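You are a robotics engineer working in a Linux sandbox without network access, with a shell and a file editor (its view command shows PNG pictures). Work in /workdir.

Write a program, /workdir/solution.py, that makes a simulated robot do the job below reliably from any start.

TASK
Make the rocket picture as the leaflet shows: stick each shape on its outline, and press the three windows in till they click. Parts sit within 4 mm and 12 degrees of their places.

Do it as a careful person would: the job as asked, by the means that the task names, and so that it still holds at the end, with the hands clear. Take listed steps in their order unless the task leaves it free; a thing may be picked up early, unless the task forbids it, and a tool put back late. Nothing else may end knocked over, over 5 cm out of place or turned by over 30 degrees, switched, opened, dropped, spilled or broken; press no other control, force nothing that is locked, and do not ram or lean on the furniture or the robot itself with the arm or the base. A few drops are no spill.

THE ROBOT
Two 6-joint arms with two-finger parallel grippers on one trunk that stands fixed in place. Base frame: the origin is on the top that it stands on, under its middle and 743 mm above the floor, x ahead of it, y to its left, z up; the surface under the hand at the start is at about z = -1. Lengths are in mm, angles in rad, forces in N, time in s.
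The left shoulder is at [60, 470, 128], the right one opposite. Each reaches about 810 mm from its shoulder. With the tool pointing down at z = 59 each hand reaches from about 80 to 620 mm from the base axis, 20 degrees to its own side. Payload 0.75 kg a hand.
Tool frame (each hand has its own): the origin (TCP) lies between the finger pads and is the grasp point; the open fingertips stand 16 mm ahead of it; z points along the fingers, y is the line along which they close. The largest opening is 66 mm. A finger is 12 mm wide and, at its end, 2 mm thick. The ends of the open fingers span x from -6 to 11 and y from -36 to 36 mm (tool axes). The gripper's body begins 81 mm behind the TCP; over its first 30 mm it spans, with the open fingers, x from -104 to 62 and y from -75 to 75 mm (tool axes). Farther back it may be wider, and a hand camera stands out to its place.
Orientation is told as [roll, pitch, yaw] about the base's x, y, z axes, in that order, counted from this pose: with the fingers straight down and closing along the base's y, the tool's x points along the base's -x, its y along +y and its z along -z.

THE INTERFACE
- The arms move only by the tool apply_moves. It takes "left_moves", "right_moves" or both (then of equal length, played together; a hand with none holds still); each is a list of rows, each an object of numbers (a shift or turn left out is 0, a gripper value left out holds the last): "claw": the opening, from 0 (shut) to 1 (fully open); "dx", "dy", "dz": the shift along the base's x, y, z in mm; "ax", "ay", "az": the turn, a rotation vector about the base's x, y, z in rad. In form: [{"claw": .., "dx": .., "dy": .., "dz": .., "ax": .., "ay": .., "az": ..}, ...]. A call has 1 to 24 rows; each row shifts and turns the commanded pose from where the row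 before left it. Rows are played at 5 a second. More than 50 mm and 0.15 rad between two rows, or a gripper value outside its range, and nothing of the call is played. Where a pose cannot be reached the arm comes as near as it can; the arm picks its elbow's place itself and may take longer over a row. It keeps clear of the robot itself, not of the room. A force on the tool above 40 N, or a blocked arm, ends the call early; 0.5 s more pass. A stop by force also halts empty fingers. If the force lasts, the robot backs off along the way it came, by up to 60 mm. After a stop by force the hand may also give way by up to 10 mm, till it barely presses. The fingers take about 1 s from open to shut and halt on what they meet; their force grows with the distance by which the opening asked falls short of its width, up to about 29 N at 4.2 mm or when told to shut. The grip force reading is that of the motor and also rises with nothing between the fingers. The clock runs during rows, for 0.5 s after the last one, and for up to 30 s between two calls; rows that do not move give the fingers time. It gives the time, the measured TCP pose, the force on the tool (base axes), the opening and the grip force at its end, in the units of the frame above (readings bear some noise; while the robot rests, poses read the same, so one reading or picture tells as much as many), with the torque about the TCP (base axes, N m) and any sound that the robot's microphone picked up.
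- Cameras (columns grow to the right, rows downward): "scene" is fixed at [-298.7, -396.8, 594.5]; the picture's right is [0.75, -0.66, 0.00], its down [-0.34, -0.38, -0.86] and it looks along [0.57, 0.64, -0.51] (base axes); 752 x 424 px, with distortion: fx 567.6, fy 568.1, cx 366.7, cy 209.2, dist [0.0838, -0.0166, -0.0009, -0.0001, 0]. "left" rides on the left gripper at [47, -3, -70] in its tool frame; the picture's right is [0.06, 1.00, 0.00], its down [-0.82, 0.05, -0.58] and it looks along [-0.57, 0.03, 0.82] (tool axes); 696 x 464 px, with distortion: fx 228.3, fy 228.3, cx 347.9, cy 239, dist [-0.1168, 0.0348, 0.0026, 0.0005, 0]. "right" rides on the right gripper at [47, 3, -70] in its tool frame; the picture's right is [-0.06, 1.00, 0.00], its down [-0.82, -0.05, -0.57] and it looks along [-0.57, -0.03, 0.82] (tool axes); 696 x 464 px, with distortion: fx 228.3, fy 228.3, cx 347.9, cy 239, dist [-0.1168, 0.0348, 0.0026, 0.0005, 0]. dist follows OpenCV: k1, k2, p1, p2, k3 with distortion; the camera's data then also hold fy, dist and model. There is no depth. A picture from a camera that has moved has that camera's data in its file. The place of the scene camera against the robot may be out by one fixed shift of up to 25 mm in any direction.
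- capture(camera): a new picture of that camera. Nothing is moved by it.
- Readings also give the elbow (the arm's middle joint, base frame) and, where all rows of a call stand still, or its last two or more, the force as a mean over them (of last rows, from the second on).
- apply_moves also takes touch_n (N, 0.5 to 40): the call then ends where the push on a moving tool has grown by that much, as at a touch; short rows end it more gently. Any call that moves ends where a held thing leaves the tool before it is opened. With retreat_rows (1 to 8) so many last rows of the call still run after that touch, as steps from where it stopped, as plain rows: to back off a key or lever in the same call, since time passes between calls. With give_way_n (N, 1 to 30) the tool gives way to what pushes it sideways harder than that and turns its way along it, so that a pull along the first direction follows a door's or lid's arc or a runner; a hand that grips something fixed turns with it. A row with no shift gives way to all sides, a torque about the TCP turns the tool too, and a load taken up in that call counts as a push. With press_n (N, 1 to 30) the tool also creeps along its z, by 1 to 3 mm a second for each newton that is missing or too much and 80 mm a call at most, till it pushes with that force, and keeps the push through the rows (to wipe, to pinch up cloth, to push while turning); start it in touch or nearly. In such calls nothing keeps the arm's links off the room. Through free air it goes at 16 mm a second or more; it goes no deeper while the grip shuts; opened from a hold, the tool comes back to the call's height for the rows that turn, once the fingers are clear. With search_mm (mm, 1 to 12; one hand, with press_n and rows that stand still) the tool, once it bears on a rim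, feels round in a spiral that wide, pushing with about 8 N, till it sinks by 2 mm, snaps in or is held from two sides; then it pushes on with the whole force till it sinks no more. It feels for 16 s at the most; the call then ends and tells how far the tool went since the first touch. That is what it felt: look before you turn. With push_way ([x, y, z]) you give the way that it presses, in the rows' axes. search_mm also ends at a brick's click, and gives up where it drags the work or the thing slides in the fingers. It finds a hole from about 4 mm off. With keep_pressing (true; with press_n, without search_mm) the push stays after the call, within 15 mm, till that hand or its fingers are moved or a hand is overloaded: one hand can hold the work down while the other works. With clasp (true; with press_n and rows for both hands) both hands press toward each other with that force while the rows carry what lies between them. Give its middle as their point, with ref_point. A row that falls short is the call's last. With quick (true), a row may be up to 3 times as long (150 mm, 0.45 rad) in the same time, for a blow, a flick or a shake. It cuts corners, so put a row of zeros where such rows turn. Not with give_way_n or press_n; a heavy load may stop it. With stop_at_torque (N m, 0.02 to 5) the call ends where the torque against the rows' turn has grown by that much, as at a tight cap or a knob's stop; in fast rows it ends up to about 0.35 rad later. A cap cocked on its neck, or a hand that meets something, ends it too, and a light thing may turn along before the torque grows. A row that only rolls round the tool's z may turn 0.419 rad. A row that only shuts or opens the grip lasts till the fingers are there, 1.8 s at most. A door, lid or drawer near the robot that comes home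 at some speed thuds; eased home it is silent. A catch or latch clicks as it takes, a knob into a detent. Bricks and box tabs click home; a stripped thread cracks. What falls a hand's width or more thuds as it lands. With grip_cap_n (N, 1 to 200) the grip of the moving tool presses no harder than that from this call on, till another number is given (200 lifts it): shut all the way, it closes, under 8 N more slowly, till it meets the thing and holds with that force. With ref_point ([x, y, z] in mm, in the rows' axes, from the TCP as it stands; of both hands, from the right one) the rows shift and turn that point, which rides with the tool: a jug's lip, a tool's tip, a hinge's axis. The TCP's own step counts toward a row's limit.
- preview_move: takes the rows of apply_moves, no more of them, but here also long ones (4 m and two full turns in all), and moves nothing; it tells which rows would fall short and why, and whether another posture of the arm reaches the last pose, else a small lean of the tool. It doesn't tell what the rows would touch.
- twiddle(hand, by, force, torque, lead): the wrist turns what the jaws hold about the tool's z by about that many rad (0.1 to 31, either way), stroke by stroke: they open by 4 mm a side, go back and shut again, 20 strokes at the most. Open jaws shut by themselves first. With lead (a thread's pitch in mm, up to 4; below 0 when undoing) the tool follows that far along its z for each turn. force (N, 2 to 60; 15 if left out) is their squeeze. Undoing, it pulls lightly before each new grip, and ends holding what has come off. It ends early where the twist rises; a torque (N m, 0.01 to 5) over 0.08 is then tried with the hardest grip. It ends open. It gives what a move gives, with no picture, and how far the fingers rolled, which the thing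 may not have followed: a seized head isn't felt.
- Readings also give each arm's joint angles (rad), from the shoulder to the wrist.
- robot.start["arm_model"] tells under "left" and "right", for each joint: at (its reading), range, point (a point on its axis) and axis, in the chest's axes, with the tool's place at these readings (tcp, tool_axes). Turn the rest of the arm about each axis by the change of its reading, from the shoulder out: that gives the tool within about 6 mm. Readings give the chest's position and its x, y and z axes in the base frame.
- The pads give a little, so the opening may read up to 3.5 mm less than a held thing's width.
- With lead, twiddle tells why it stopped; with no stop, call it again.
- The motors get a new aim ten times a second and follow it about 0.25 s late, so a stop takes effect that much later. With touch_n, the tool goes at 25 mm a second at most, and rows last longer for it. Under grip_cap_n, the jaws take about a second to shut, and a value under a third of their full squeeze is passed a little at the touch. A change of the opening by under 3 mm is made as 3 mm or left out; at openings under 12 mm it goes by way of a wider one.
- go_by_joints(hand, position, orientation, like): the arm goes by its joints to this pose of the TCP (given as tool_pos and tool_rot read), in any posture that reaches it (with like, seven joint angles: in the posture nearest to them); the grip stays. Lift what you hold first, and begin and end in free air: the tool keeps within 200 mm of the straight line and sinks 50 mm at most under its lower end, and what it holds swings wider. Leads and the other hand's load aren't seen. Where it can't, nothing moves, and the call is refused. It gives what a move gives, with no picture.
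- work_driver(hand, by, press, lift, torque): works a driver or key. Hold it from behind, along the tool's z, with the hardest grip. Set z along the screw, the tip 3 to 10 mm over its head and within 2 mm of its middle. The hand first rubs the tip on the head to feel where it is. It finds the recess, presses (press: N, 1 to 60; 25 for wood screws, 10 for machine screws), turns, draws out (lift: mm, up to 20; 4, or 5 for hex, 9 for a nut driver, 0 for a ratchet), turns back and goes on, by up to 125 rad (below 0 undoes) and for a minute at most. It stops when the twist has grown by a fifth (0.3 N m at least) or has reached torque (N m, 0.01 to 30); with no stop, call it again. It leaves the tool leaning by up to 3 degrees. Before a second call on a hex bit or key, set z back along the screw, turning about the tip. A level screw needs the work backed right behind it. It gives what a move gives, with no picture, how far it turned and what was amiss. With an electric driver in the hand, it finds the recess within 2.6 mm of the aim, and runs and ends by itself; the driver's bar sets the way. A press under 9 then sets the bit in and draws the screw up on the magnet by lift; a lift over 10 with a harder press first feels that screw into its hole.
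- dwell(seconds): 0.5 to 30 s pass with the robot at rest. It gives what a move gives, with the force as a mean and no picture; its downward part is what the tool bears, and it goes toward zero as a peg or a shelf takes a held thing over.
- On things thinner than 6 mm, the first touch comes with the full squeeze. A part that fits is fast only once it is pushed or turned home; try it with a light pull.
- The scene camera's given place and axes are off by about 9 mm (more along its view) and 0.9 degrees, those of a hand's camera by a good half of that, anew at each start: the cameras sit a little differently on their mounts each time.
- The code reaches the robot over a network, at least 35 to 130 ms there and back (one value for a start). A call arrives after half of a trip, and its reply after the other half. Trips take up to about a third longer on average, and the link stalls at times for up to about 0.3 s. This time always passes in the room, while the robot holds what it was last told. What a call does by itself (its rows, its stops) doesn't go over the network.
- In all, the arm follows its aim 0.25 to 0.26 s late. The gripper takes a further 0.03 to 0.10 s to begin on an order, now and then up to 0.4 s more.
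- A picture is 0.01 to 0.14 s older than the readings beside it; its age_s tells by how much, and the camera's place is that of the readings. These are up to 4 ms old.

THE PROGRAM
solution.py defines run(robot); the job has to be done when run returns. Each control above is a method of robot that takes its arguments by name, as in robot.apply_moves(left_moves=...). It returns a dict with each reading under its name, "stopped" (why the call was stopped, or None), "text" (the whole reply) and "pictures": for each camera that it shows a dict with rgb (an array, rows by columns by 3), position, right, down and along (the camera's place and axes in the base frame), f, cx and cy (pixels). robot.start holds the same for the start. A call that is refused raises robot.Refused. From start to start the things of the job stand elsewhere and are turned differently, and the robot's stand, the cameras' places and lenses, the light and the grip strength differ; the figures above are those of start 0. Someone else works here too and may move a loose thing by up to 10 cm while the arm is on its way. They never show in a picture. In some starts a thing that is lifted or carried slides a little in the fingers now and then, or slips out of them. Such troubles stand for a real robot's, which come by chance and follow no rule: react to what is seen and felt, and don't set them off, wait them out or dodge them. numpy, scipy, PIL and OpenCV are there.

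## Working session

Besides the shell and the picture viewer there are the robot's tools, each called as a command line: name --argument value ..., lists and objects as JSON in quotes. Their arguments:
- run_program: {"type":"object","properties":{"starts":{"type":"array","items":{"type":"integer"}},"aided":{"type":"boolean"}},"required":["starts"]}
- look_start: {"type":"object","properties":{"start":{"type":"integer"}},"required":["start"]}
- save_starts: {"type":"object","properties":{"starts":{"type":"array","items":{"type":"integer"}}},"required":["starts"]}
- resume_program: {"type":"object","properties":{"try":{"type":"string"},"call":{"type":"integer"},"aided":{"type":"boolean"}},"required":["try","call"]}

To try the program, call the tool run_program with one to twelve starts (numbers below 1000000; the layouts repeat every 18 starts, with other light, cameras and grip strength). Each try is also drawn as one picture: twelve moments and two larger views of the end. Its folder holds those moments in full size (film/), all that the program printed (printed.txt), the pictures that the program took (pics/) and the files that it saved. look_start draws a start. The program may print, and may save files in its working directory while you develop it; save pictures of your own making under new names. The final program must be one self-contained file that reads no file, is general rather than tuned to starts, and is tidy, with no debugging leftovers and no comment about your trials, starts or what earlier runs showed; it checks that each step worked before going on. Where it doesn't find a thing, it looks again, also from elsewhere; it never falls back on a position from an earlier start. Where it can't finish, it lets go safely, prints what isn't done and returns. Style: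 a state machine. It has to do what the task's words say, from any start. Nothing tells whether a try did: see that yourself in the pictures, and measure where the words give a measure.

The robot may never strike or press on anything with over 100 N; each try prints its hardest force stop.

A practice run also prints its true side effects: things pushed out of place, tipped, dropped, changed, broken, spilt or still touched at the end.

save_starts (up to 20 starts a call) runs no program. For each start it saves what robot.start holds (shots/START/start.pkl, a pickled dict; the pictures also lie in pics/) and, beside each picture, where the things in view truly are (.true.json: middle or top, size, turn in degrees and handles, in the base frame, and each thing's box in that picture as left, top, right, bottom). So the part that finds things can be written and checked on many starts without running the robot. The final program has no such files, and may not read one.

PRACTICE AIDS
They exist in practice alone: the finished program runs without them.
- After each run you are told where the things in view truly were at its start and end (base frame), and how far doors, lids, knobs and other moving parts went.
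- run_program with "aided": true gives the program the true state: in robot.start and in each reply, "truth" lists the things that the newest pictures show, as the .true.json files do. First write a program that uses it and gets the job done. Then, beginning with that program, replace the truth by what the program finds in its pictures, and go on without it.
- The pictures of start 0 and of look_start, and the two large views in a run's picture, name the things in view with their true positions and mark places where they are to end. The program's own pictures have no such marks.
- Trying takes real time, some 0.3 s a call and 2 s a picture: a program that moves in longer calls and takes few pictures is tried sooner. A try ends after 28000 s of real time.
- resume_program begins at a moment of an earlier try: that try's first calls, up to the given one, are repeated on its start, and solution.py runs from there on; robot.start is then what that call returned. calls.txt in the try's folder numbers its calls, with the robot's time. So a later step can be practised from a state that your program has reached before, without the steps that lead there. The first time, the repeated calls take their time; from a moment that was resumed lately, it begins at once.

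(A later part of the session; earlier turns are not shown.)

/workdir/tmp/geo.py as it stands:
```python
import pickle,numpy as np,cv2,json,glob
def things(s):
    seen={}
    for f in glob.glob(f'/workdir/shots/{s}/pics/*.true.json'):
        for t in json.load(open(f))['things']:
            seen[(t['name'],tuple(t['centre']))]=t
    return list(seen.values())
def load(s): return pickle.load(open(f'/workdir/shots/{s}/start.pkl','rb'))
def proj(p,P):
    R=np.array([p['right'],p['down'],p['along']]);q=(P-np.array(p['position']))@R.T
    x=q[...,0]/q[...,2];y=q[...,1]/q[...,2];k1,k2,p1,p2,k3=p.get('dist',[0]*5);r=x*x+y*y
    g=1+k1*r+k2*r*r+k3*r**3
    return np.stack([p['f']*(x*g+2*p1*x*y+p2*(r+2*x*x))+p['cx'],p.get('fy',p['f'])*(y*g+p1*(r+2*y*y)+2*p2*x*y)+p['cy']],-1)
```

```bash
cd /workdir/runs/003_start7; ls -la . pics film | head -60; cut -c1-420 printed.txt; head -5 calls.txt; df -h /workdir
```

```text
.:
total 5856
drwxr-xr-x 4 agent agent    4096 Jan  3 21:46 .
drwxr-xr-x 4 agent agent    4096 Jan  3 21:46 ..
-rw-r--r-- 1 agent agent     534 Jan  1  1970 calls.txt
drwxr-xr-x 2 agent agent    4096 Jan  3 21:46 film
-rw-r--r-- 1 agent agent 1034496 Jan  1  1970 film.png
-rw-r--r-- 1 agent agent 4925153 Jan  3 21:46 log.pkl
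drwxr-xr-x 2 agent agent    4096 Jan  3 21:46 pics
-rw-r--r-- 1 agent agent    7273 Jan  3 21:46 printed.txt
-rw-r--r-- 1 agent agent    1646 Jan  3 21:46 solution.py

film:
total 2952
drwxr-xr-x 2 agent agent   4096 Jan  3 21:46 .
drwxr-xr-x 4 agent agent   4096 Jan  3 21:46 ..
-rw-r--r-- 1 agent agent 262157 Jan  1  1970 00_0s.png
-rw-r--r-- 1 agent agent 262157 Jan  1  1970 01_0s.png
-rw-r--r-- 1 agent agent 245432 Jan  1  1970 02_6s.png
-rw-r--r-- 1 agent agent 245432 Jan  1  1970 03_6s.png
-rw-r--r-- 1 agent agent 245444 Jan  1  1970 04_11s.png
-rw-r--r-- 1 agent agent 245444 Jan  1  1970 05_11s.png
-rw-r--r-- 1 agent agent 245276 Jan  1  1970 06_16s.png
-rw-r--r-- 1 agent agent 245276 Jan  1  1970 07_16s.png
-rw-r--r-- 1 agent agent 250410 Jan  1  1970 08_18s.png
-rw-r--r-- 1 agent agent 250410 Jan  1  1970 09_18s.png
-rw-r--r-- 1 agent agent 249108 Jan  1  1970 10_18s.png
-rw-r--r-- 1 agent agent 249108 Jan  1  1970 11_18s.png

pics:
total 3792
drwxr-xr-x 2 agent agent   4096 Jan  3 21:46 .
drwxr-xr-x 4 agent agent   4096 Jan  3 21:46 ..
-rw-r--r-- 1 agent agent    272 Jan  1  1970 000_left.json
-rw-r--r-- 1 agent agent 518391 Jan  1  1970 000_left.png
-rw-r--r-- 1 agent agent    275 Jan  1  1970 000_right.json
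-rw-r--r-- 1 agent agent 445695 Jan  1  1970 000_right.png
-rw-r--r-- 1 agent agent    274 Jan  1  1970 000_scene.json
-rw-r--r-- 1 agent agent 417115 Jan  1  1970 000_scene.png
-rw-r--r-- 1 agent agent    272 Jan  1  1970 003_left.json
-rw-r--r-- 1 agent agent 517144 Jan  1  1970 003_left.png
-rw-r--r-- 1 agent agent    271 Jan  1  1970 021_left.json
-rw-r--r-- 1 agent agent 514118 Jan  1  1970 021_left.png
-rw-r--r-- 1 agent agent    271 Jan  1  1970 024_left.json
-rw-r--r-- 1 agent agent 507421 Jan  1  1970 024_left.png
-rw-r--r-- 1 agent agent    268 Jan  1  1970 026_left.json
-rw-r--r-- 1 agent agent 500709 Jan  1  1970 026_left.png
-rw-r--r-- 1 agent agent    274 Jan  1  1970 027_scene.json
-rw-r--r-- 1 agent agent 405958 Jan  1  1970 027_scene.png
/workdir/runs/003_start7 ['Refused', 'start']
{'stopped': None, 'time': 0.0, 'left_tool_pos': [382.6, 166.7, 201.1], 'left_tool_rot': [0.015, 0.017, -0.004], 'left_wrist_force': [-0.6, 0.1, -1.2], 'left_ft_torque': [0.03, 0.02, -0.04], 'left_opening': 66.0, 'left_finger_force': 0.1, 'left_joint angles': [0.754, 0.307, 0.0, 1.248, 0.002, 1.611, 0.749], 'left_elbow': [168.1, 369.2, 396.0], 'right_tool_pos': [313.5, -160.9, 267.5], 'right_tool_rot': [-0.014, 0.012,
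[{'name': 'picture board', 'centre': [329.0, 65.0, 0.0], 'size': [200.0, 270.0, 4.0], 'yaw': -83.0, 'tilt': 0, 'foot_top_z': [-2.0, 2.0]}, {'name': 'rocket body', 'centre': [318.0, 277.0, 3.0], 'size': [54.0, 120.0, 10.0], 'yaw': -74.0, 'tilt': 0, 'foot_top_z': [-2.0, 8.0]}]
mv (-50, -150, 0) (0, 0, 0) None t 1.8 [265.4, -308.5, 270.9] [-0.005, 0.009, 0.003] [1.9, 2.0, 1.3] 66.0 0.0 None [] 0.8
time: 1.8
left_tool_pos: [382.8, 167.2, 201.1]
left_tool_rot: [0.017, 0.015, -0.004]
left_wrist_force: [1.1, 0.1, 0.5]
left_ft_torque: [0.01, 0.02, -0.02]
left_opening: 66.0
left_finger_force: 0.1
left_joint angles: [0.754, 0.307, 0.0, 1.248, -0.002, 1.609, 0.749]
left_elbow: [167.0, 368.9, 396.0]
right_tool_pos: [265.4, -308.5, 270.9]
right_tool_rot: [-0.005, 0.009, 0.003]
right_wrist_force: [1.9, 2.0, 1.3]
right_ft_torque: [0.05, -0.06, -0.02]
right_opening: 66.0
right_finger_force: 0.0
right_joint angles: [0.665, -0.309, 0.0, 1.751, 0.002, 1.709, 0.661]
right_elbow: [33.1, -491.0, 431.9]
right joints allow a turn about the tool's z of: [2.269, -3.665]
chest position: [0.0, -0.1, 128.1]
chest axes: [[1.0, 0.0, 0.0], [0.0, 1.0, 0.0], [0.0, 0.0, 1.0]]
['stopped', 'text', 'time', 'left_tool_pos', 'left_tool_rot', 'left_wrist_force', 'left_ft_torque', 'left_opening', 'left_finger_force', 'left_joint angles', 'left_elbow', 'right_tool_pos', 'right_tool_rot', 'right_wrist_force', 'right_ft_torque', 'right_opening', 'right_finger_force', 'right_joint angles', 'right_elbow', "right joints allow a turn about the tool's z of", 'chest position', 'chest axes', 'truth', 'pic
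mv (-60, -100, -50) (0, 0, 0) None t 3.3 [322.0, 71.1, 151.1] [0.023, 0.014, -0.007] [-3.5, 4.3, -1.1] 66.0 0.0 None [] 0.69
cap None ['left'] 0.54
taken
['stopped', 'text', 'taken', 'truth', 'pictures']
mv (0, 0, 0) (0, 0, 0) None t 4.1 [322.2, 70.8, 150.9] [0.023, 0.014, -0.007] [-2.7, 5.0, -0.7] 66.0 0.1 None [] 0.34
mv (0, 0, 0) (0, 0, 0) None t 4.9 [322.2, 70.8, 150.9] [0.023, 0.014, -0.007] [-3.5, 4.1, -0.9] 66.0 0.1 None [] 0.34
mv (1, 0, 0) (0, 0, 0) None t 5.6 [322.1, 70.2, 150.8] [0.023, 0.014, -0.007] [-3.0, 4.3, -1.2] 66.0 0.1 None [] 0.33
mv (1, 0, 0) (0, 0, 0) None t 6.4 [322.8, 69.7, 150.6] [0.021, 0.014, -0.007] [-2.9, 5.1, -1.2] 66.0 0.1 None [] 0.49
mv (1, 0, 0) (0, 0, 0) None t 7.1 [323.0, 69.4, 150.6] [0.021, 0.014, -0.007] [-3.3, 4.6, -1.3] 66.0 0.0 None [] 0.32
mv (1, 0, 0) (0, 0, 0) None t 7.9 [323.8, 68.5, 150.7] [0.021, 0.012, -0.007] [-2.5, 4.4, -1.2] 66.0 0.1 None [] 0.32
mv (1, 0, 0) (0, 0, 0) None t 8.6 [324.0, 68.2, 150.6] [0.021, 0.012, -0.007] [-3.4, 5.0, -1.8] 66.0 0.0 None [] 0.31
mv (1, 0, 0) (0, 0, 0) None t 9.4 [324.3, 67.5, 151.0] [0.021, 0.012, -0.007] [-3.2, 4.4, -1.9] 66.0 0.1 None [] 0.32
mv (-1, 0, 0) (0, 0, 0) None t 10.1 [324.8, 67.5, 151.0] [0.021, 0.012, -0.007] [-1.5, 2.2, -0.5] 66.0 0.1 None [] 0.33
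mv (-1, 0, 0) (0, 0, 0) None t 10.9 [324.8, 67.4, 151.1] [0.019, 0.012, -0.007] [-0.6, 0.0, -0.2] 66.0 0.0 None [] 0.31
mv (-1, 0, 0) (0, 0, 0) None t 11.6 [324.8, 67.4, 151.1] [0.019, 0.012, -0.007] [-0.8, 1.4, -0.1] 66.0 0.0 None [] 0.48
mv (-1, 0, 0) (0, 0, 0) None t 12.4 [324.8, 67.4, 151.1] [0.019, 0.012, -0.007] [0.8, -0.2, -0.3] 66.0 0.0 None [] 0.31
mv (-1, 0, 0) (0, 0, 0) None t 13.1 [324.8, 67.4, 150.7] [0.019, 0.012, -0.007] [2.6, -2.5, 1.7] 66.0 0.0 None [] 0.31
mv (-1, 0, 0) (0, 0, 0) None t 13.9 [324.6, 67.9, 149.8] [0.021, 0.012, -0.005] [2.0, -3.4, 1.4] 66.0 0.0 None [] 0.31
mv (0, 0, -80) (0, 0, 0) None t 15.0 [325.2, 67.7, 76.4] [0.009, 0.005, -0.002] [0.5, -0.8, 1.4] 66.0 0.1 None [] 0.49
cap None ['left'] 0.53
mv (0, 0, 0) (0, 0, 0) 0.4 t 16.4 [324.9, 67.1, 75.6] [0.009, 0.007, -0.001] [-0.2, 0.9, 0.7] 26.1 0.2 None [] 0.51
cap None ['left'] 0.67
mv (0, 0, 0) (0, 0, 0) 0.0 t 17.6 [324.9, 68.2, 74.3] [0.01, 0.005, -0.002] [1.1, -0.4, 2.0] 0.0 26.0 None [] 0.45
cap None ['left'] 0.5
cap None ['scene'] 0.46
every row is in reach
{'stopped': None, 'text': 'left hand would fall short: row 1 (row 1: the arm is stretched; short by 436.0 mm and 0.0 rad; no clear posture reaches the last pose from here)', 'left hand would fall short': 'row 1 (row 1: the arm is stretched; short by 436.0 mm and 0.0 rad; no clear posture reaches the last pose from here)', 'truth': [{'name': 'picture board', 'centre': [329.0, 65.0, 0.0], 'size': [200.0, 270.0, 4.0], '
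1 1.8 s apply_moves
2 3.3 s apply_moves
3 3.4 s capture
4 4.1 s apply_moves
5 4.9 s apply_moves
Filesystem      Size  Used Avail Use% Mounted on
/dev/vda        252G  1.5G   80G   2% /
```

```bash
cd /workdir; cat > tmp/mo.py <<'E'
import sys,cv2,numpy as np
# usage: mo.py cols scale files...
c=int(sys.argv[1]);sc=float(sys.argv[2]);ims=[]
for f in sys.argv[3:]:
    im=cv2.imread(f);im=cv2.resize(im,None,fx=sc,fy=sc,interpolation=cv2.INTER_AREA if sc<1 else cv2.INTER_CUBIC)
    cv2.putText(im,f.split('/')[-1][:-4],(3,14),0,0.45,(0,255,0),1);ims.append(im)
H=max(i.shape[0] for i in ims);W=max(i.shape[1] for i in ims)
ims=[np.pad(i,((0,H-i.shape[0]),(0,W-i.shape[1]),(0,0))) for i in ims]
while len(ims)%c: ims.append(0*ims[0])
cv2.imwrite('/workdir/tmp/a.png',np.vstack([np.hstack(ims[i:i+c]) for i in range(0,len(ims),c)]))
E
python3 tmp/mo.py 2 1 runs/003_start7/pics/0{03,21,24,26}_left.png
```

```text
(no output)
```

View /workdir/tmp/a.png

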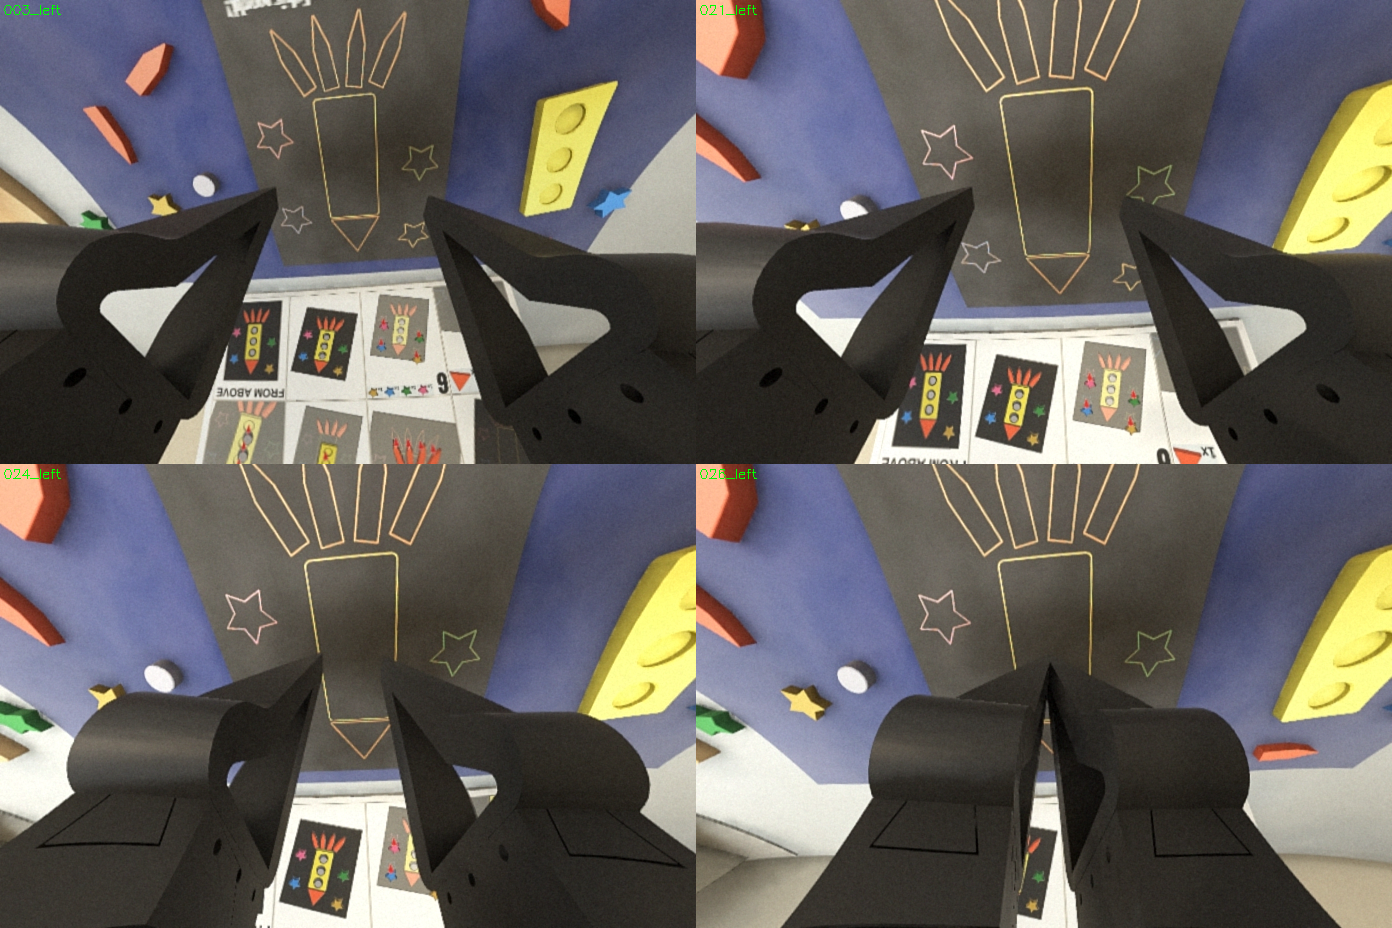

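```bash
cd /workdir; mkdir -p src; cat > src/kin0.py <<'E'
import numpy as np, time, pickle
from scipy.spatial.transform import Rotation as Ro
DOWN=np.diag([-1.,1,-1])
def rv(v): return Ro.from_rotvec(v).as_matrix()
def lg(R): return Ro.from_matrix(R).as_rotvec()
def T(R=np.eye(3),p=(0,0,0)):
    M=np.eye(4);M[:3,:3]=R;M[:3,3]=p;return M
def Rz(a): return rv([0,0,a])
def Ry(a): return rv([0,a,0])
def Rx(a): return rv([a,0,0])
inv=np.linalg.inv
def read(r,h): return T(Ro.from_euler('xyz',r[h+'_tool_rot']).as_matrix()@DOWN,r[h+'_tool_pos'])
L1,L2,L3=305.94,300.0,199.7
SH={'left':np.array([60,470,128.]),'right':np.array([60,-470,128.])}
TZ=np.array([[0,0,1],[0,1,0],[-1,0,0.]])  # tool axes in the last link's frame (x along the link)
def fk(h,q,frames=False):
    R1=Rz(q[0]);R2=R1@Ry(q[1]);R3=R2@Ry(q[2]);R4=R3@Rx(q[3]);R5=R4@Ry(q[4]);R6=R5@Rx(q[5])
    e=SH[h]+L1*R2[:,0];w=e+L2*R3[:,0];M=T(R6@TZ,w+L3*R6[:,0])
    if frames: return M,np.array([SH[h],SH[h],e,w,w,w]),np.array([R1[:,2],R2[:,1],R3[:,1],R4[:,0],R5[:,1],R6[:,0]])
    return M
def ik(h,M):
    w=M[:3,3]-L3*M[:3,2]-SH[h];d=np.linalg.norm(w)
    c=(d*d-L1*L1-L2*L2)/(2*L1*L2)
    if abs(c)>1: return None
    q0=np.arctan2(w[1],w[0]);q2=np.arccos(c)
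    q1=-np.arctan2(w[2],np.hypot(w[0],w[1]))-np.arctan2(L2*np.sin(q2),L1+L2*c)
    A=(Rz(q0)@Ry(q1+q2)).T@M[:3,:3]@TZ.T
    return np.array([q0,q1,q2,np.arctan2(A[1,0],-A[2,0]),np.arccos(A[0,0]),np.arctan2(A[0,1],A[0,2])])
def pose(p,yaw=0,pitch=0,roll=0): return T(Rz(yaw)@Ry(pitch)@Rx(roll)@DOWN,p)
class Bot:
    def __init__(s,robot):
        s.robot=robot;s.r=robot.start;s.log=[]
        s.cmd={h:T(DOWN,s.r[h+'_tool_pos']) for h in SH}
        s.log.append(dict(k='start',r={k:v for k,v in s.r.items() if k!='pictures'}))
    def rows(s,h,poses,claw=None):
        rows=[];c=s.cmd[h]
        for M in poses:
            d=M[:3,3]-c[:3,3];a=lg(M[:3,:3]@c[:3,:3].T);c=M
            row=dict(zip(('dx','dy','dz','ax','ay','az'),map(float,[*d,*a])))
            if claw is not None: row['claw']=claw
            rows.append(row)
        return rows
    def play(s,h,poses,claw=None,tag='',**k):
        for i in range(0,len(poses),24):
            s.r=s.robot.apply_moves(**{h+'_moves':s.rows(h,poses[i:i+24],claw)},**k);s.cmd[h]=poses[i:i+24][-1]
            s.log.append(dict(k='mv',h=h,tag=tag,cmd=s.cmd[h],r={k:v for k,v in s.r.items() if k!='pictures'}))
            if s.r['stopped']: print('STOP',tag,s.r['stopped']);break
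        return s.r
    def line(s,h,M,step=35,rest=1,claw=None,**k):
        c=s.cmd[h];d=M[:3,3]-c[:3,3];a=lg(M[:3,:3]@c[:3,:3].T)
        n=int(max(1,np.ceil(np.linalg.norm(d)/step),np.ceil(np.linalg.norm(a)/0.14)))
        return s.play(h,[T(rv(a*i/n)@c[:3,:3],c[:3,3]+d*i/n) for i in range(1,n+1)]+[M]*rest,claw,**k)
    def joint(s,h,M,rest=1,**k):
        a=ik(h,s.cmd[h]);b=ik(h,M);n=1
        while 1:
            P=[fk(h,a+(b-a)*i/n) for i in range(n+1)]
            if all(np.linalg.norm(x[:3,3]-y[:3,3])<35 and np.linalg.norm(lg(x[:3,:3]@y[:3,:3].T))<0.145 for x,y in zip(P,P[1:])): break
            n+=1
        return s.play(h,P[1:]+[M]*rest,**k)
    def cap(s,h,tag=''):
        r=s.robot.capture(camera=h);p=r['pictures'][h]
        s.log.append(dict(k='cap',h=h,tag=tag,pic=dict(p),r={k:v for k,v in s.r.items() if k!='pictures'},truth=r.get('truth'),cmd=s.cmd.get(h)))
        return p
    def save(s): pickle.dump(s.log,open('log.pkl','wb'))
E
cat > tmp/e1.py <<'E'
def run(robot):
    b=Bot(robot);rng=np.random.default_rng(1)
    B=[t for t in robot.start['truth'] if t['name']=='picture board'][0];c=np.array(B['centre'])
    park={'left':pose((260,400,230)),'right':pose((260,-400,230))}
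    for h in SH: b.line(h,park[h])
    b.cap('scene')
    for h in SH:
        n=0
        while n<45:
            far=n>=25
            p=c+(rng.uniform([-200,-350,70],[60,350,220]) if far else rng.uniform([-110,-130,70],[50,130,200]))
            yaw=np.arctan2(*(c-p)[1::-1])+rng.uniform(-.6,.6) if far else rng.uniform(-2.4,2.4)
            M=pose(p,yaw,rng.uniform(-.3,.4),rng.uniform(-.15,.15));q=ik(h,M)
            if q is None or q[2]<0.4 or q[4]>2.1 or abs(q[5])>2.8 or np.hypot(*p[:2])<190 or np.linalg.norm((p-SH[h])[:2])<220: continue
            a=ik(h,b.cmd[h])
            if min(fk(h,a+(q-a)*t)[2,3] for t in np.linspace(0,1,10))<65: continue
            b.joint(h,M);b.cap(h,'big');n+=1
            if n%5==0:
                for k in range(4):
                    M=M.copy();M[:3,3]+=rng.normal(0,7,3)
                    if ik(h,M) is None: break
                    b.line(h,M);b.cap(h,'small')
        b.joint(h,park[h])
        b.line(h,pose(park[h][:3,3],0,-0.7))
        for cl in (1,.8,.6,.4,.2,0,1):
            b.line(h,b.cmd[h],claw=cl,rest=3);b.cap(h,'claw')
        b.line(h,park[h])
    b.save()
E
cat src/kin0.py tmp/e1.py > solution.py; python3 -c "
import sys;sys.path.insert(0,'src');sys.path.insert(0,'tmp')
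from kin0 import *;from geo import load
np.set_printoptions(precision=4,suppress=True)
for s in (0,1,2):
  d=load(s)
  for h in SH:
    M=read(d,h);q=ik(h,M);print(h,q,np.delete(d['arm_model'][h]['at'],2),abs(fk(h,q)-M).max())
    p=d['pictures'][h];C=T(np.array([p['right'],p['down'],p['along']]).T,p['position']);print((inv(M)@C)[:3].ravel())
"
```

```text
left [-0.4117 -1.6232  1.5276  0.0015  1.6856 -0.4115] [ 0.4112 -0.2477  1.7223 -0.001   1.6872  0.4096] 5.684341886080802e-14
[  0.0593  -0.8168  -0.5738  46.6953   0.9982   0.0487   0.0339  -3.5706
   0.0002  -0.5749   0.8183 -69.9513]
right [ 0.981  -0.6974  0.4389  0.0003  1.8501  0.972 ] [0.9804 0.6789 0.6318 0.0021 1.8527 0.9713] 5.684341886080802e-14
[ -0.0599  -0.8171  -0.5733  47.4044   0.9981  -0.049   -0.0345   2.3418
   0.      -0.5744   0.8186 -69.286 ]
left [-0.7723 -1.0075  0.9719  0.0005  1.6304 -0.7652] [0.7716 0.3683 1.1661 0.0009 1.6322 0.7646] 1.4210854715202004e-13
[  0.06    -0.8175  -0.5728  46.7568   0.9981   0.0494   0.0339  -3.735
   0.0005  -0.5738   0.819  -69.6888]
right [ 0.879  -1.2273  1.0782  0.0014  1.7432  0.8741] [0.8795 0.1477 1.2737 0.0012 1.7434 0.8734] 5.684341886080802e-14
[ -0.0604  -0.8168  -0.5737  47.5937   0.9983  -0.0493  -0.0348   2.3582
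   0.0001  -0.5748   0.8182 -69.0974]
left [-0.9591 -0.7688  0.4573  0.0008  1.9075 -0.9517] [0.9591 0.6063 0.6522 0.0002 1.9082 0.9507] 5.684341886080802e-14
[  0.0587  -0.8177  -0.5726  47.2484   0.9982   0.0479   0.034   -3.7541
  -0.0004  -0.5735   0.8192 -70.0397]
right [ 0.8531 -1.407   1.0868  0.0014  1.9107  0.8514] [ 0.8538 -0.0319  1.2828  0.0014  1.9108  0.8516] 1.1368683772161603e-13
[ -0.0604  -0.8173  -0.5731  47.7601   0.9982  -0.0497  -0.0344   2.5309
  -0.0004  -0.5742   0.8188 -68.7803]
```

run_program --starts '[7,11,14]' --aided true

```text
start 7: the program ran to its end; ended at 358 s after 363 calls; force stops 0; side effects: none; picture: runs/004_start7/film.png
truly, at the start (base frame, mm): picture board middle [329.0, 65.0, 0.0], turned -83.0 degrees; rocket body middle [318.0, 277.0, 3.0], turned -74.0 degrees; nose cone middle [167.0, -144.0, 1.0], turned -26.0 degrees; flame shape middle [422.0, 304.0, 3.0], turned -169.0 degrees; flame shape middle [206.0, 205.0, 3.0], turned 141.0 degrees; flame shape middle [311.0, -170.0, 3.0], turned 102.0 degrees; flame shape middle [255.0, -106.0, 3.0], turned -144.0 degrees; star shape middle [387.0, -150.0, 3.0], turned 58.0 degrees; star shape middle [360.0, 366.0, 3.0], turned 60.0 degrees; star shape middle [418.0, -258.0, 2.0], turned -114.0 degrees; star shape middle [212.0, 344.0, 3.0], turned -76.0 degrees; window disc middle [142.0, 119.0, 3.0], turned 126.0 degrees; window disc middle [360.0, -88.0, 4.0], turned 25.0 degrees; window disc middle [77.0, 21.0, 3.0], turned -4.0 degrees; leaflet middle [605.0, 99.0, 129.0], turned -82.0 degrees; letter tile middle [370.0, -336.0, 23.0], turned -83.0 degrees
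truly, at the end (base frame, mm): picture board middle [329.0, 65.0, 0.0], turned -83.0 degrees; rocket body middle [318.0, 277.0, 3.0], turned -74.0 degrees; nose cone middle [167.0, -144.0, 1.0], turned -26.0 degrees; flame shape middle [422.0, 304.0, 3.0], turned -169.0 degrees; flame shape middle [206.0, 205.0, 3.0], turned 141.0 degrees; flame shape middle [311.0, -170.0, 3.0], turned 102.0 degrees; flame shape middle [255.0, -106.0, 3.0], turned -144.0 degrees; star shape middle [387.0, -150.0, 3.0], turned 58.0 degrees; star shape middle [360.0, 366.0, 3.0], turned 60.0 degrees; star shape middle [418.0, -258.0, 2.0], turned -114.0 degrees; star shape middle [212.0, 344.0, 3.0], turned -76.0 degrees; window disc middle [142.0, 119.0, 3.0], turned 126.0 degrees; window disc middle [360.0, -88.0, 4.0], turned 25.0 degrees; window disc middle [77.0, 21.0, 3.0], turned -4.0 degrees; letter tile middle [293.0, -409.0, 23.0], turned -83.0 degrees; letter tile middle [286.0, -347.0, 23.0], turned -83.0 degrees
STOP  stopped in row 5 (left hand): the arm was blocked (upper arm on something outside); the commanded pose is now the measured one

start 11: the simulator could not run this start; take another

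start 14: the program ran to its end; ended at 368 s after 363 calls; force stops 0; side effects: none; picture: runs/004_start14/film.png
truly, at the start (base frame, mm): picture board middle [326.0, 66.0, -2.0], turned -94.0 degrees; rocket body middle [338.0, 256.0, 1.0], turned -81.0 degrees; nose cone middle [215.0, -231.0, 1.0], turned 59.0 degrees; flame shape middle [47.0, 241.0, -1.0], turned -25.0 degrees; flame shape middle [435.0, 211.0, 1.0], turned 13.0 degrees; flame shape middle [119.0, -64.0, -1.0], turned -62.0 degrees; flame shape middle [76.0, 148.0, -1.0], turned -52.0 degrees; star shape middle [305.0, -149.0, 1.0], turned -16.0 degrees; star shape middle [227.0, 270.0, 1.0], turned -43.0 degrees; star shape middle [188.0, -159.0, 1.0], turned -15.0 degrees; star shape middle [109.0, 58.0, -1.0], turned 106.0 degrees; window disc middle [280.0, -274.0, 1.0], turned -97.0 degrees; window disc middle [221.0, -56.0, 2.0], turned -61.0 degrees; window disc middle [296.0, -97.0, 2.0], turned -23.0 degrees; leaflet middle [576.0, 25.0, 127.0], turned -92.0 degrees; letter tile middle [281.0, -331.0, 21.0], turned -93.0 degrees
truly, at the end (base frame, mm): picture board middle [326.0, 66.0, -2.0], turned -94.0 degrees; rocket body middle [338.0, 256.0, 1.0], turned -81.0 degrees; nose cone middle [215.0, -231.0, 1.0], turned 59.0 degrees; flame shape middle [47.0, 241.0, -1.0], turned -25.0 degrees; flame shape middle [435.0, 211.0, 1.0], turned 13.0 degrees; flame shape middle [119.0, -64.0, -1.0], turned -62.0 degrees; flame shape middle [76.0, 148.0, -1.0], turned -52.0 degrees; star shape middle [305.0, -149.0, 1.0], turned -16.0 degrees; star shape middle [227.0, 270.0, 1.0], turned -43.0 degrees; star shape middle [188.0, -159.0, 1.0], turned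 -15.0 degrees; star shape middle [109.0, 58.0, -1.0], turned 106.0 degrees; window disc middle [280.0, -274.0, 1.0], turned -97.0 degrees; window disc middle [221.0, -56.0, 2.0], turned -61.0 degrees; window disc middle [296.0, -97.0, 2.0], turned -23.0 degrees; letter tile middle [278.0, -393.0, 21.0], turned -93.0 degrees; letter tile middle [194.0, -389.0, 21.0], turned -93.0 degrees
```

```bash
cd /workdir; ls runs runs/004_start11 runs/004_start7; cat runs/004_start11/printed.txt; tail -3 runs/004_start11/calls.txt; ls runs/004_start11/pics | tail -4; du -sh runs/*
```

```text
runs:
002_start7
003_start7
004_start11
004_start14
004_start7

runs/004_start11:
pics
printed.txt
solution.py

runs/004_start7:
calls.txt
film
film.png
log.pkl
pics
printed.txt
solution.py
STOP  stopped in row 6 (left hand): the arm was blocked (upper arm on something outside); the commanded pose is now the measured one
360_right.json
360_right.png
362_right.json
362_right.png
1.4M	runs/002_start7
13M	runs/003_start7
68M	runs/004_start11
242M	runs/004_start14
252M	runs/004_start7tail: cannot open 'runs/004_start11/calls.txt' for reading: No such file or directory
```

```bash
cd /workdir; cat > tmp/a.py <<'E'
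import sys;sys.path.insert(0,'tmp');sys.path.insert(0,'src')
from geo import *
exec(open('runs/004_start11/solution.py').read())
np.set_printoptions(precision=2,suppress=True,linewidth=200)
class F:
    start=dict(load(11),truth=things(11))
    def apply_moves(s,**k): return s.start
    def capture(s,camera): return s.start
caps=[]
Bot.save=lambda s: caps.extend([l for l in s.log if l['k']=='cap'])
run(F())
fs=sorted(f for f in glob.glob('runs/004_start11/pics/*_left.json'))[1:]
for f,c in list(zip(fs,[c for c in caps if c['h']=='left']))[:85]:
    j=json.load(open(f));M=c['cmd'];e=np.array(j['position'])-(M@[47,-3,-70,1])[:3]
    if c['tag']=='big':
      q=ik('left',M);print(f[-13:],M[:3,3].round(),'err',e.round(),'elbow',fk('left',q,True)[1][2].round())
E
python3 tmp/a.py; ls runs/004_start11/pics | head -12
```

```text
Still running in the background as job /tmp/bash_jobs.1000/50f287e98399 (pid 1376).
```

View /workdir/runs/004_start7/film.png

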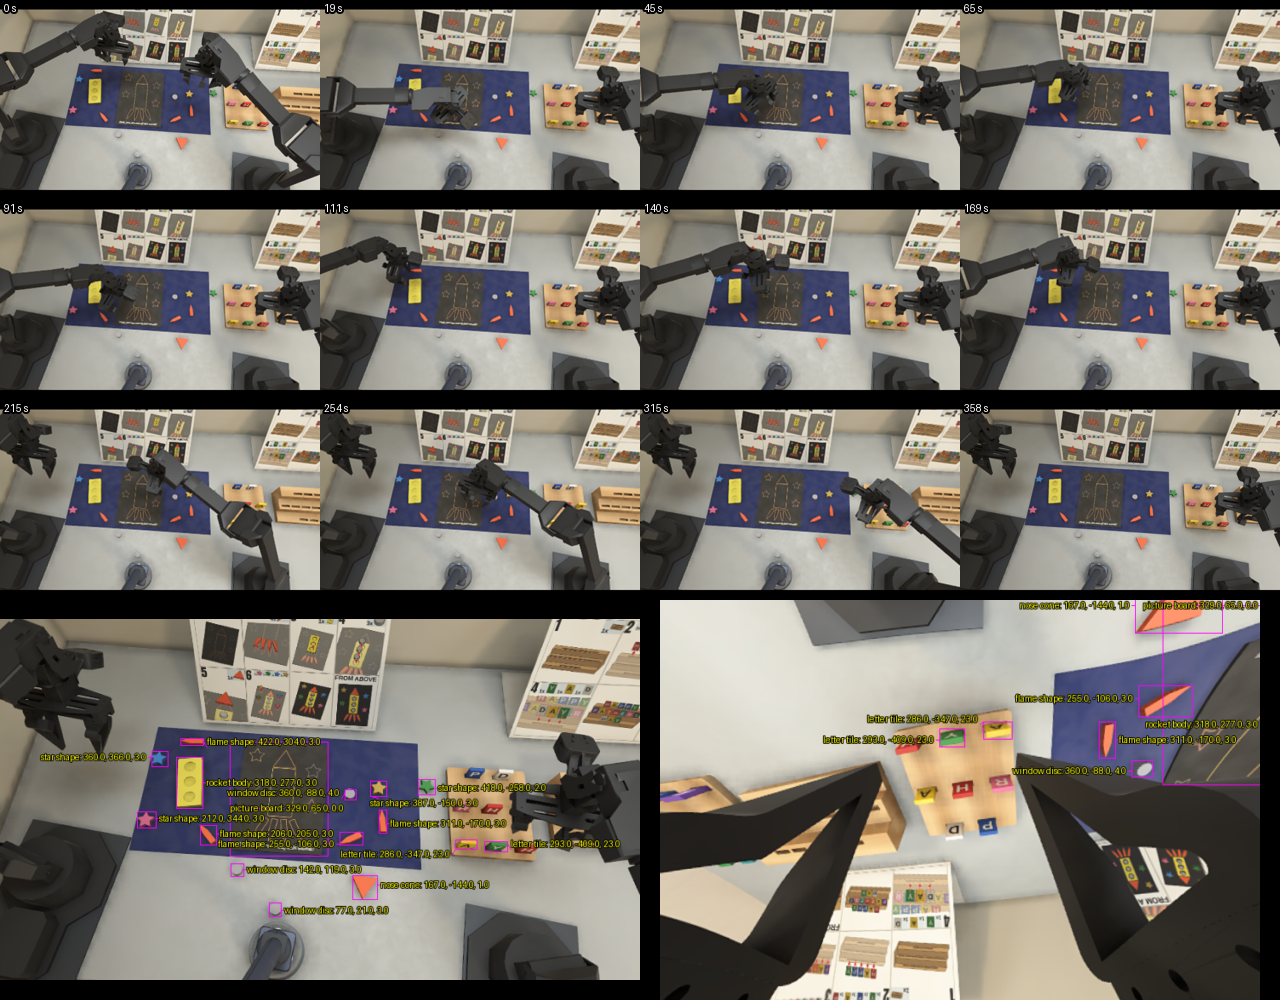

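```bash
cd /workdir; kill -- -$(cat /tmp/bash_jobs.1000/50f287e98399/pid); cat /tmp/bash_jobs.1000/50f287e98399/std* | tail -5; top -bn1 | head -12; timeout -s INT 40 python3 tmp/a.py 2>&1 | tail -60
```

```text
top - 05:49:07 up  8:12,  0 users,  load average: 1.00, 0.94, 0.89
Tasks: 82 total, 1 running, 79 sleep, 0 d-sleep, 0 stopped, 2 zombie
%Cpu(s):  2.4 us,  0.0 sy,  0.0 ni, 97.6 id,  0.0 wa,  0.0 hi,  0.0 si,  0.0 st 
MiB Mem :   3984.7 total,   3741.1 free,    295.1 used,    145.0 buff/cache     
MiB Swap:      0.0 total,      0.0 free,      0.0 used.   3689.6 avail Mem 

  PID USER      PR  NI    VIRT    RES    SHR S  %CPU  %MEM     TIME+ COMMAND
 1283 root      20   0       0      0      0 I   5.0   0.0   0:01.46 kdamond.0
    1 root      10 -10   65236  13176   9976 S   0.0   0.3   0:53.78 process_a+
    2 root      20   0       0      0      0 S   0.0   0.0   0:00.00 kthreadd
    3 root      20   0       0      0      0 S   0.0   0.0   0:00.00 pool_work+
    4 root       0 -20       0      0      0 I   0.0   0.0   0:00.00 kworker/R+
Traceback (most recent call last):
  File "/workdir/tmp/a.py", line 11, in <module>
    run(F())
    ~~~^^^^^
  File "<string>", line 80, in run
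  File "<string>", line 80, in <genexpr>
  File "<string>", line 17, in fk
  File "<string>", line 10, in Rx
  File "<string>", line 4, in rv
  File "scipy/spatial/transform/_rotation.pyx", line 1275, in scipy.spatial.transform._rotation.Rotation.from_rotvec
KeyboardInterrupt
```

```bash
cd /workdir; cat > tmp/a.py <<'E'
import sys;sys.path.insert(0,'tmp');sys.path.insert(0,'src')
from geo import *
exec(open('runs/004_start11/solution.py').read().replace("    for h in SH:\n        n=0","    for h in ['left']:\n        n=0"))
np.set_printoptions(precision=2,suppress=True,linewidth=200)
class F:
    start=dict(load(11),truth=things(11))
    def apply_moves(s,**k): return s.start
    def capture(s,camera): return s.start
caps=[]
Bot.save=lambda s: caps.extend([l for l in s.log if l['k']=='cap'])
run(F())
fs=sorted(f for f in glob.glob('runs/004_start11/pics/*_left.json'))[1:]
for f,c in list(zip(fs,[c for c in caps if c['h']=='left']))[:88]:
    j=json.load(open(f));M=c['cmd'];e=np.array(j['position'])-(M@[47,-3,-70,1])[:3]
    if c['tag']!='small':
      q=ik('left',M);print(f[-13:],M[:3,3].round(),'err',e.round(),'elbow',fk('left',q,True)[1][2].round())
E
timeout 60 python3 tmp/a.py | tail -32
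```

```text
090_left.json [305. 110. 140.] err [-3. -3. -6.] elbow [117. 357. 407.]
093_left.json [242.  96. 107.] err [-2. -0. -4.] elbow [120. 377. 413.]
095_left.json [326. 129. 193.] err [-4.  1. -1.] elbow [154. 372. 402.]
097_left.json [234.  65. 105.] err [2. 3. 3.] elbow [121. 346. 401.]
100_left.json [338.  78. 150.] err [-3.  2. -3.] elbow [158. 330. 381.]
111_left.json [217. 301. 134.] err [1. 1. 0.] elbow [ 59. 472. 434.]
113_left.json [137. 254. 189.] err [ 2.  2. -3.] elbow [ 45. 503. 432.]
115_left.json [220. 218.  81.] err [-4. -0.  5.] elbow [ 71. 453. 433.]
118_left.json [274.  38. 135.] err [-3.  0. -3.] elbow [179. 295. 349.]
120_left.json [339. 271.  98.] err [-1. -0. -1.] elbow [117. 438. 427.]
131_left.json [227. 125. 146.] err [-1.  4.  2.] elbow [130. 340. 396.]
133_left.json [344. 258. 210.] err [ 1. -2. -1.] elbow [ 89. 452. 432.]
136_left.json [243. 132. 128.] err [1. 2. 4.] elbow [ 92. 408. 426.]
138_left.json [270. -12.  89.] err [-3.  2. -6.] elbow [162. 277. 343.]
141_left.json [229. 119. 109.] err [ 2. -0. -4.] elbow [108. 365. 412.]
151_left.json [387. 197. 201.] err [-3.  1. -3.] elbow [148. 383. 408.]
154_left.json [237. 185. 117.] err [3. 2. 0.] elbow [ 79. 440. 432.]
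156_left.json [296.  83. 201.] err [-4.  1. -3.] elbow [123. 376. 412.]
159_left.json [239. 331. 199.] err [-1. -2.  2.] elbow [-35. 532. 412.]
161_left.json [170. 219. 118.] err [-1.  5.  3.] elbow [ 67. 451. 433.]
172_left.json [210.  61. 125.] err [ 2.  4. -4.] elbow [101. 329. 396.]
174_left.json [331. 340. 202.] err [ 1. -2. -1.] elbow [ 58. 472. 434.]
176_left.json [195. 211. 125.] err [0. 2. 5.] elbow [ 64. 463. 434.]
179_left.json [235.  28. 142.] err [ 2.  4. -4.] elbow [112. 296. 374.]
181_left.json [268.  -6. 161.] err [-0. -0. -4.] elbow [153. 257. 327.]
194_left.json [260. 400. 230.] err [ 7.  0. 14.] elbow [-82. 610. 360.]
196_left.json [260. 400. 230.] err [ 7.  1. 15.] elbow [-82. 610. 360.]
198_left.json [260. 400. 230.] err [ 8.  0. 15.] elbow [-82. 610. 360.]
200_left.json [260. 400. 230.] err [ 7.  1. 15.] elbow [-82. 610. 360.]
203_left.json [260. 400. 230.] err [ 7.  1. 15.] elbow [-82. 610. 360.]
205_left.json [260. 400. 230.] err [ 7.  1. 15.] elbow [-82. 610. 360.]
207_left.json [260. 400. 230.] err [ 7.  1. 15.] elbow [-82. 610. 360.]
```

```bash
cd /workdir; rm -rf runs/004_start11 runs/004_start*/pics; cat > tmp/tr0.py <<'E'
import sys;sys.path.insert(0,'/workdir/tmp');sys.path.insert(0,'/workdir/src')
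from geo import *
from kin0 import *
from scipy.ndimage import map_coordinates
np.set_printoptions(precision=2,suppress=True,linewidth=200)
def rot2(a): return np.array([[np.cos(a),-np.sin(a)],[np.sin(a),np.cos(a)]])
def star(R,r): return np.array([[(R,r)[i%2]*np.cos(np.pi/2+i*np.pi/5),(R,r)[i%2]*np.sin(np.pi/2+i*np.pi/5)] for i in range(10)])
fl=np.array([[-5.5,0],[-6.5,-29],[0,-52],[6.5,-29],[5.5,0]])
POLY=[np.array([[-27,-51],[27,-51],[27,69],[-27,69.]]),np.array([[-27,71],[27,71],[0,117.]])]
POLY+=[fl@rot2(np.radians(a)).T+[x,y] for x,y,a in[(-30,-57,-24),(-10,-56,-8),(10,-56,8),(30,-57,24)]]
POLY+=[star(19,9)+c for c in[(70,-22),(-70,12),(68,68),(-70,98)]]
def samples(polys,step=3,n=None):
    P=[];D=[];I=[];k=0
    for p in polys:
        for i in range(len(p)):
            a,b=p[i],p[(i+1)%len(p)];L=np.linalg.norm(b-a);m=5 if L>53.5 and len(p)==4 else 2
            for t in np.linspace(m/L,1-m/L,max(2,int(L/step))): P.append(a+t*(b-a));D.append((b-a)/L);I.append((k+i,k+(i+1)%len(p),t))
        k+=len(p)
    z=np.zeros((len(P),1));return np.hstack([P,z]),np.hstack([D,z]),np.array(I)
def camT(p): 
    u,_,v=np.linalg.svd(np.array([p['right'],p['down'],p['along']]).T);return T(u@v,p['position'])
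def pc(p,q):
    z=np.maximum(q[...,2],1);x=np.clip(q[...,0]/z,-2.5,2.5);y=np.clip(q[...,1]/z,-2.5,2.5);k1,k2,p1,p2,k3=p['dist'];r=x*x+y*y
    g=1+k1*r+k2*r*r
    return np.stack([p['f']*(x*g+2*p1*x*y+p2*(r+2*x*x))+p['cx'],p['fy']*(y*g+p1*(r+2*y*y)+2*p2*x*y)+p['cy']],-1)
def ap(M,P): return P@M[:3,:3].T+M[:3,3]
def ridge(p):
    g=cv2.GaussianBlur(p['rgb'].astype(np.float32)@np.float32([.4,.45,.15]),(0,0),0.7)
    bg=cv2.morphologyEx(g,cv2.MORPH_OPEN,np.ones((7,7)))
    return (g-bg)*(cv2.dilate(bg,np.ones((5,5)))<125),g
def dT(x): return T(rv(x[3:]),x[:3])
def track(p,M,P,D,rs,R=None):
    R,g=R or ridge(p)
    for r in rs:
        q=ap(M,P);u=pc(p,q);t=pc(p,ap(M,P+D*.2))-u;t/=np.linalg.norm(t,axis=1)[:,None]+1e-9;n=t[:,::-1]*[1,-1]
        ok=(u[:,0]>4)&(u[:,0]<691)&(u[:,1]>4)&(u[:,1]<459)&(q[:,2]>10)
        s=np.arange(-r,r+.1,.5);w=(u[:,None]+s[None,:,None]*n[:,None]).astype(np.float32)
        pr=cv2.remap(R,w[...,0],w[...,1],cv2.INTER_CUBIC)
        pk=(pr[:,1:-1]>=pr[:,2:])&(pr[:,1:-1]>pr[:,:-2])&(pr[:,1:-1]>16)
        k=np.argmin(np.where(pk,abs(s[1:-1]),1e3),1)+1;ok&=pk.any(1);i=np.arange(len(P))
        a,b,c=pr[i,k-1],pr[i,k],pr[i,k+1];d=s[k]+.25*(c-a)/np.maximum(2*b-a-c,1e-3)
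        if ok.sum()<15: return M,0,None
        J=np.stack([((pc(p,ap(M@dT(e),P))-u)*n).sum(1)/np.linalg.norm(e) for e in np.diag([.01]*3+[1e-4]*3)],1)[ok];dd=d[ok];x=np.zeros(6)
        for _ in range(5):
            ww=1/(1+((dd-J@x)/(r/5))**2);x=np.linalg.solve(J.T@(J*ww[:,None])+np.diag([1e-2]*3+[100]*3)*r*r,J.T@(ww*dd))
        M=M@dT(x)
    res=dd-J@x;ok[ok]=abs(res)<1
    return M,ok.sum(),(ok,u+n*d[:,None],n,res)
def rect(p,M,img,ext=(130,165),k=1):
    u,v=np.meshgrid(np.arange(-ext[0],ext[0],1/k),np.arange(ext[1],-ext[1],-1/k))
    m=pc(p,ap(M,np.stack([u,v,0*u],-1))).astype(np.float32);return cv2.remap(img,m[...,0],m[...,1],cv2.INTER_CUBIC)
E
cat > tmp/b.py <<'E'
from tr0 import *
rng=np.random.default_rng(0)
P,D,I=samples(POLY,4)
for s in (7,14):
    log=pickle.load(open(f'runs/004_start{s}/log.pkl','rb'));B=[t for t in things(s) if t['name']=='picture board'][0]
    WB=T(Rz(np.radians(B['yaw'])),np.array(B['centre'])+[0,0,2]);out=[];cor={h:np.eye(4) for h in SH}
    for i,l in enumerate(log):
        if l['k']!='cap' or l['tag'] not in('big','small'): continue
        p=l['pic'];M0=inv(camT(p))@WB;R=ridge(p);best=None
        for k in range(7):
            M=(M0 if k%2 else cor[l['h']]@M0)@dT(np.r_[rng.normal(0,7,2),0,0,0,0]*(k>1))
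            r=track(p,M,P,D,[16,12,10,8,6,4,3,3],R)
            if best is None or r[1]>best[1]: best=r
        if best[1]>150: cor[l['h']]=best[0]@inv(M0)
        out.append((i,best[0],best[1]))
    print(s,[int(o[2]) for o in out],len(P));pickle.dump(out,open(f'tmp/p{s}.pkl','wb'))
E
time timeout 500 python3 tmp/b.py
```

```text
7 [247, 264, 253, 274, 270, 262, 265, 266, 270, 317, 216, 225, 164, 192, 185, 200, 200, 194, 282, 222, 227, 209, 189, 182, 189, 194, 199, 244, 231, 273, 235, 254, 260, 265, 279, 270, 206, 249, 306, 212, 291, 297, 301, 298, 300, 198, 275, 269, 281, 198, 201, 202, 201, 206, 205, 215, 246, 300, 306, 301, 299, 305, 301, 299, 302, 236, 296, 175, 183, 187, 189, 176, 278, 296, 55, 289, 215, 208, 212, 211, 226, 111, 240, 259, 175, 160, 175, 178, 166, 174, 254, 264, 239, 265, 306, 309, 300, 304, 302, 183, 177, 158, 216, 221, 230, 242, 224, 229, 279, 243, 194, 185, 212, 206, 203, 211, 208, 260, 202, 209, 191, 246, 254, 227, 228, 235, 217, 252, 311, 242, 268, 274, 255, 242, 226, 212, 328, 174, 307, 326, 327, 330, 330, 332, 309, 258, 252, 319, 238, 229, 213, 231, 247, 260, 305, 217, 337, 314, 297, 300, 317, 311] 349
14 [245, 252, 271, 288, 265, 253, 255, 260, 269, 307, 217, 221, 183, 82, 78, 72, 207, 208, 281, 225, 241, 207, 196, 195, 197, 202, 221, 244, 247, 267, 261, 266, 256, 268, 270, 271, 226, 248, 302, 216, 289, 289, 290, 293, 293, 186, 267, 267, 288, 198, 204, 204, 197, 205, 193, 227, 241, 295, 307, 316, 302, 302, 313, 315, 303, 235, 211, 197, 199, 196, 186, 188, 281, 298, 48, 288, 226, 224, 222, 223, 233, 234, 124, 241, 221, 193, 184, 169, 151, 150, 206, 270, 283, 265, 250, 257, 251, 264, 267, 165, 243, 159, 189, 177, 139, 170, 173, 186, 261, 218, 209, 253, 232, 238, 244, 252, 249, 246, 268, 176, 286, 231, 224, 223, 222, 219, 273, 207, 289, 328, 284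, 279, 272, 269, 275, 319, 334, 233, 272, 220, 228, 234, 251, 246, 203, 294, 300, 208, 316, 327, 310, 311, 318, 272, 325, 283, 268, 174, 331, 326, 331, 331] 349
real	0m19.312s
user	0m17.905s
sys	0m0.622s
```

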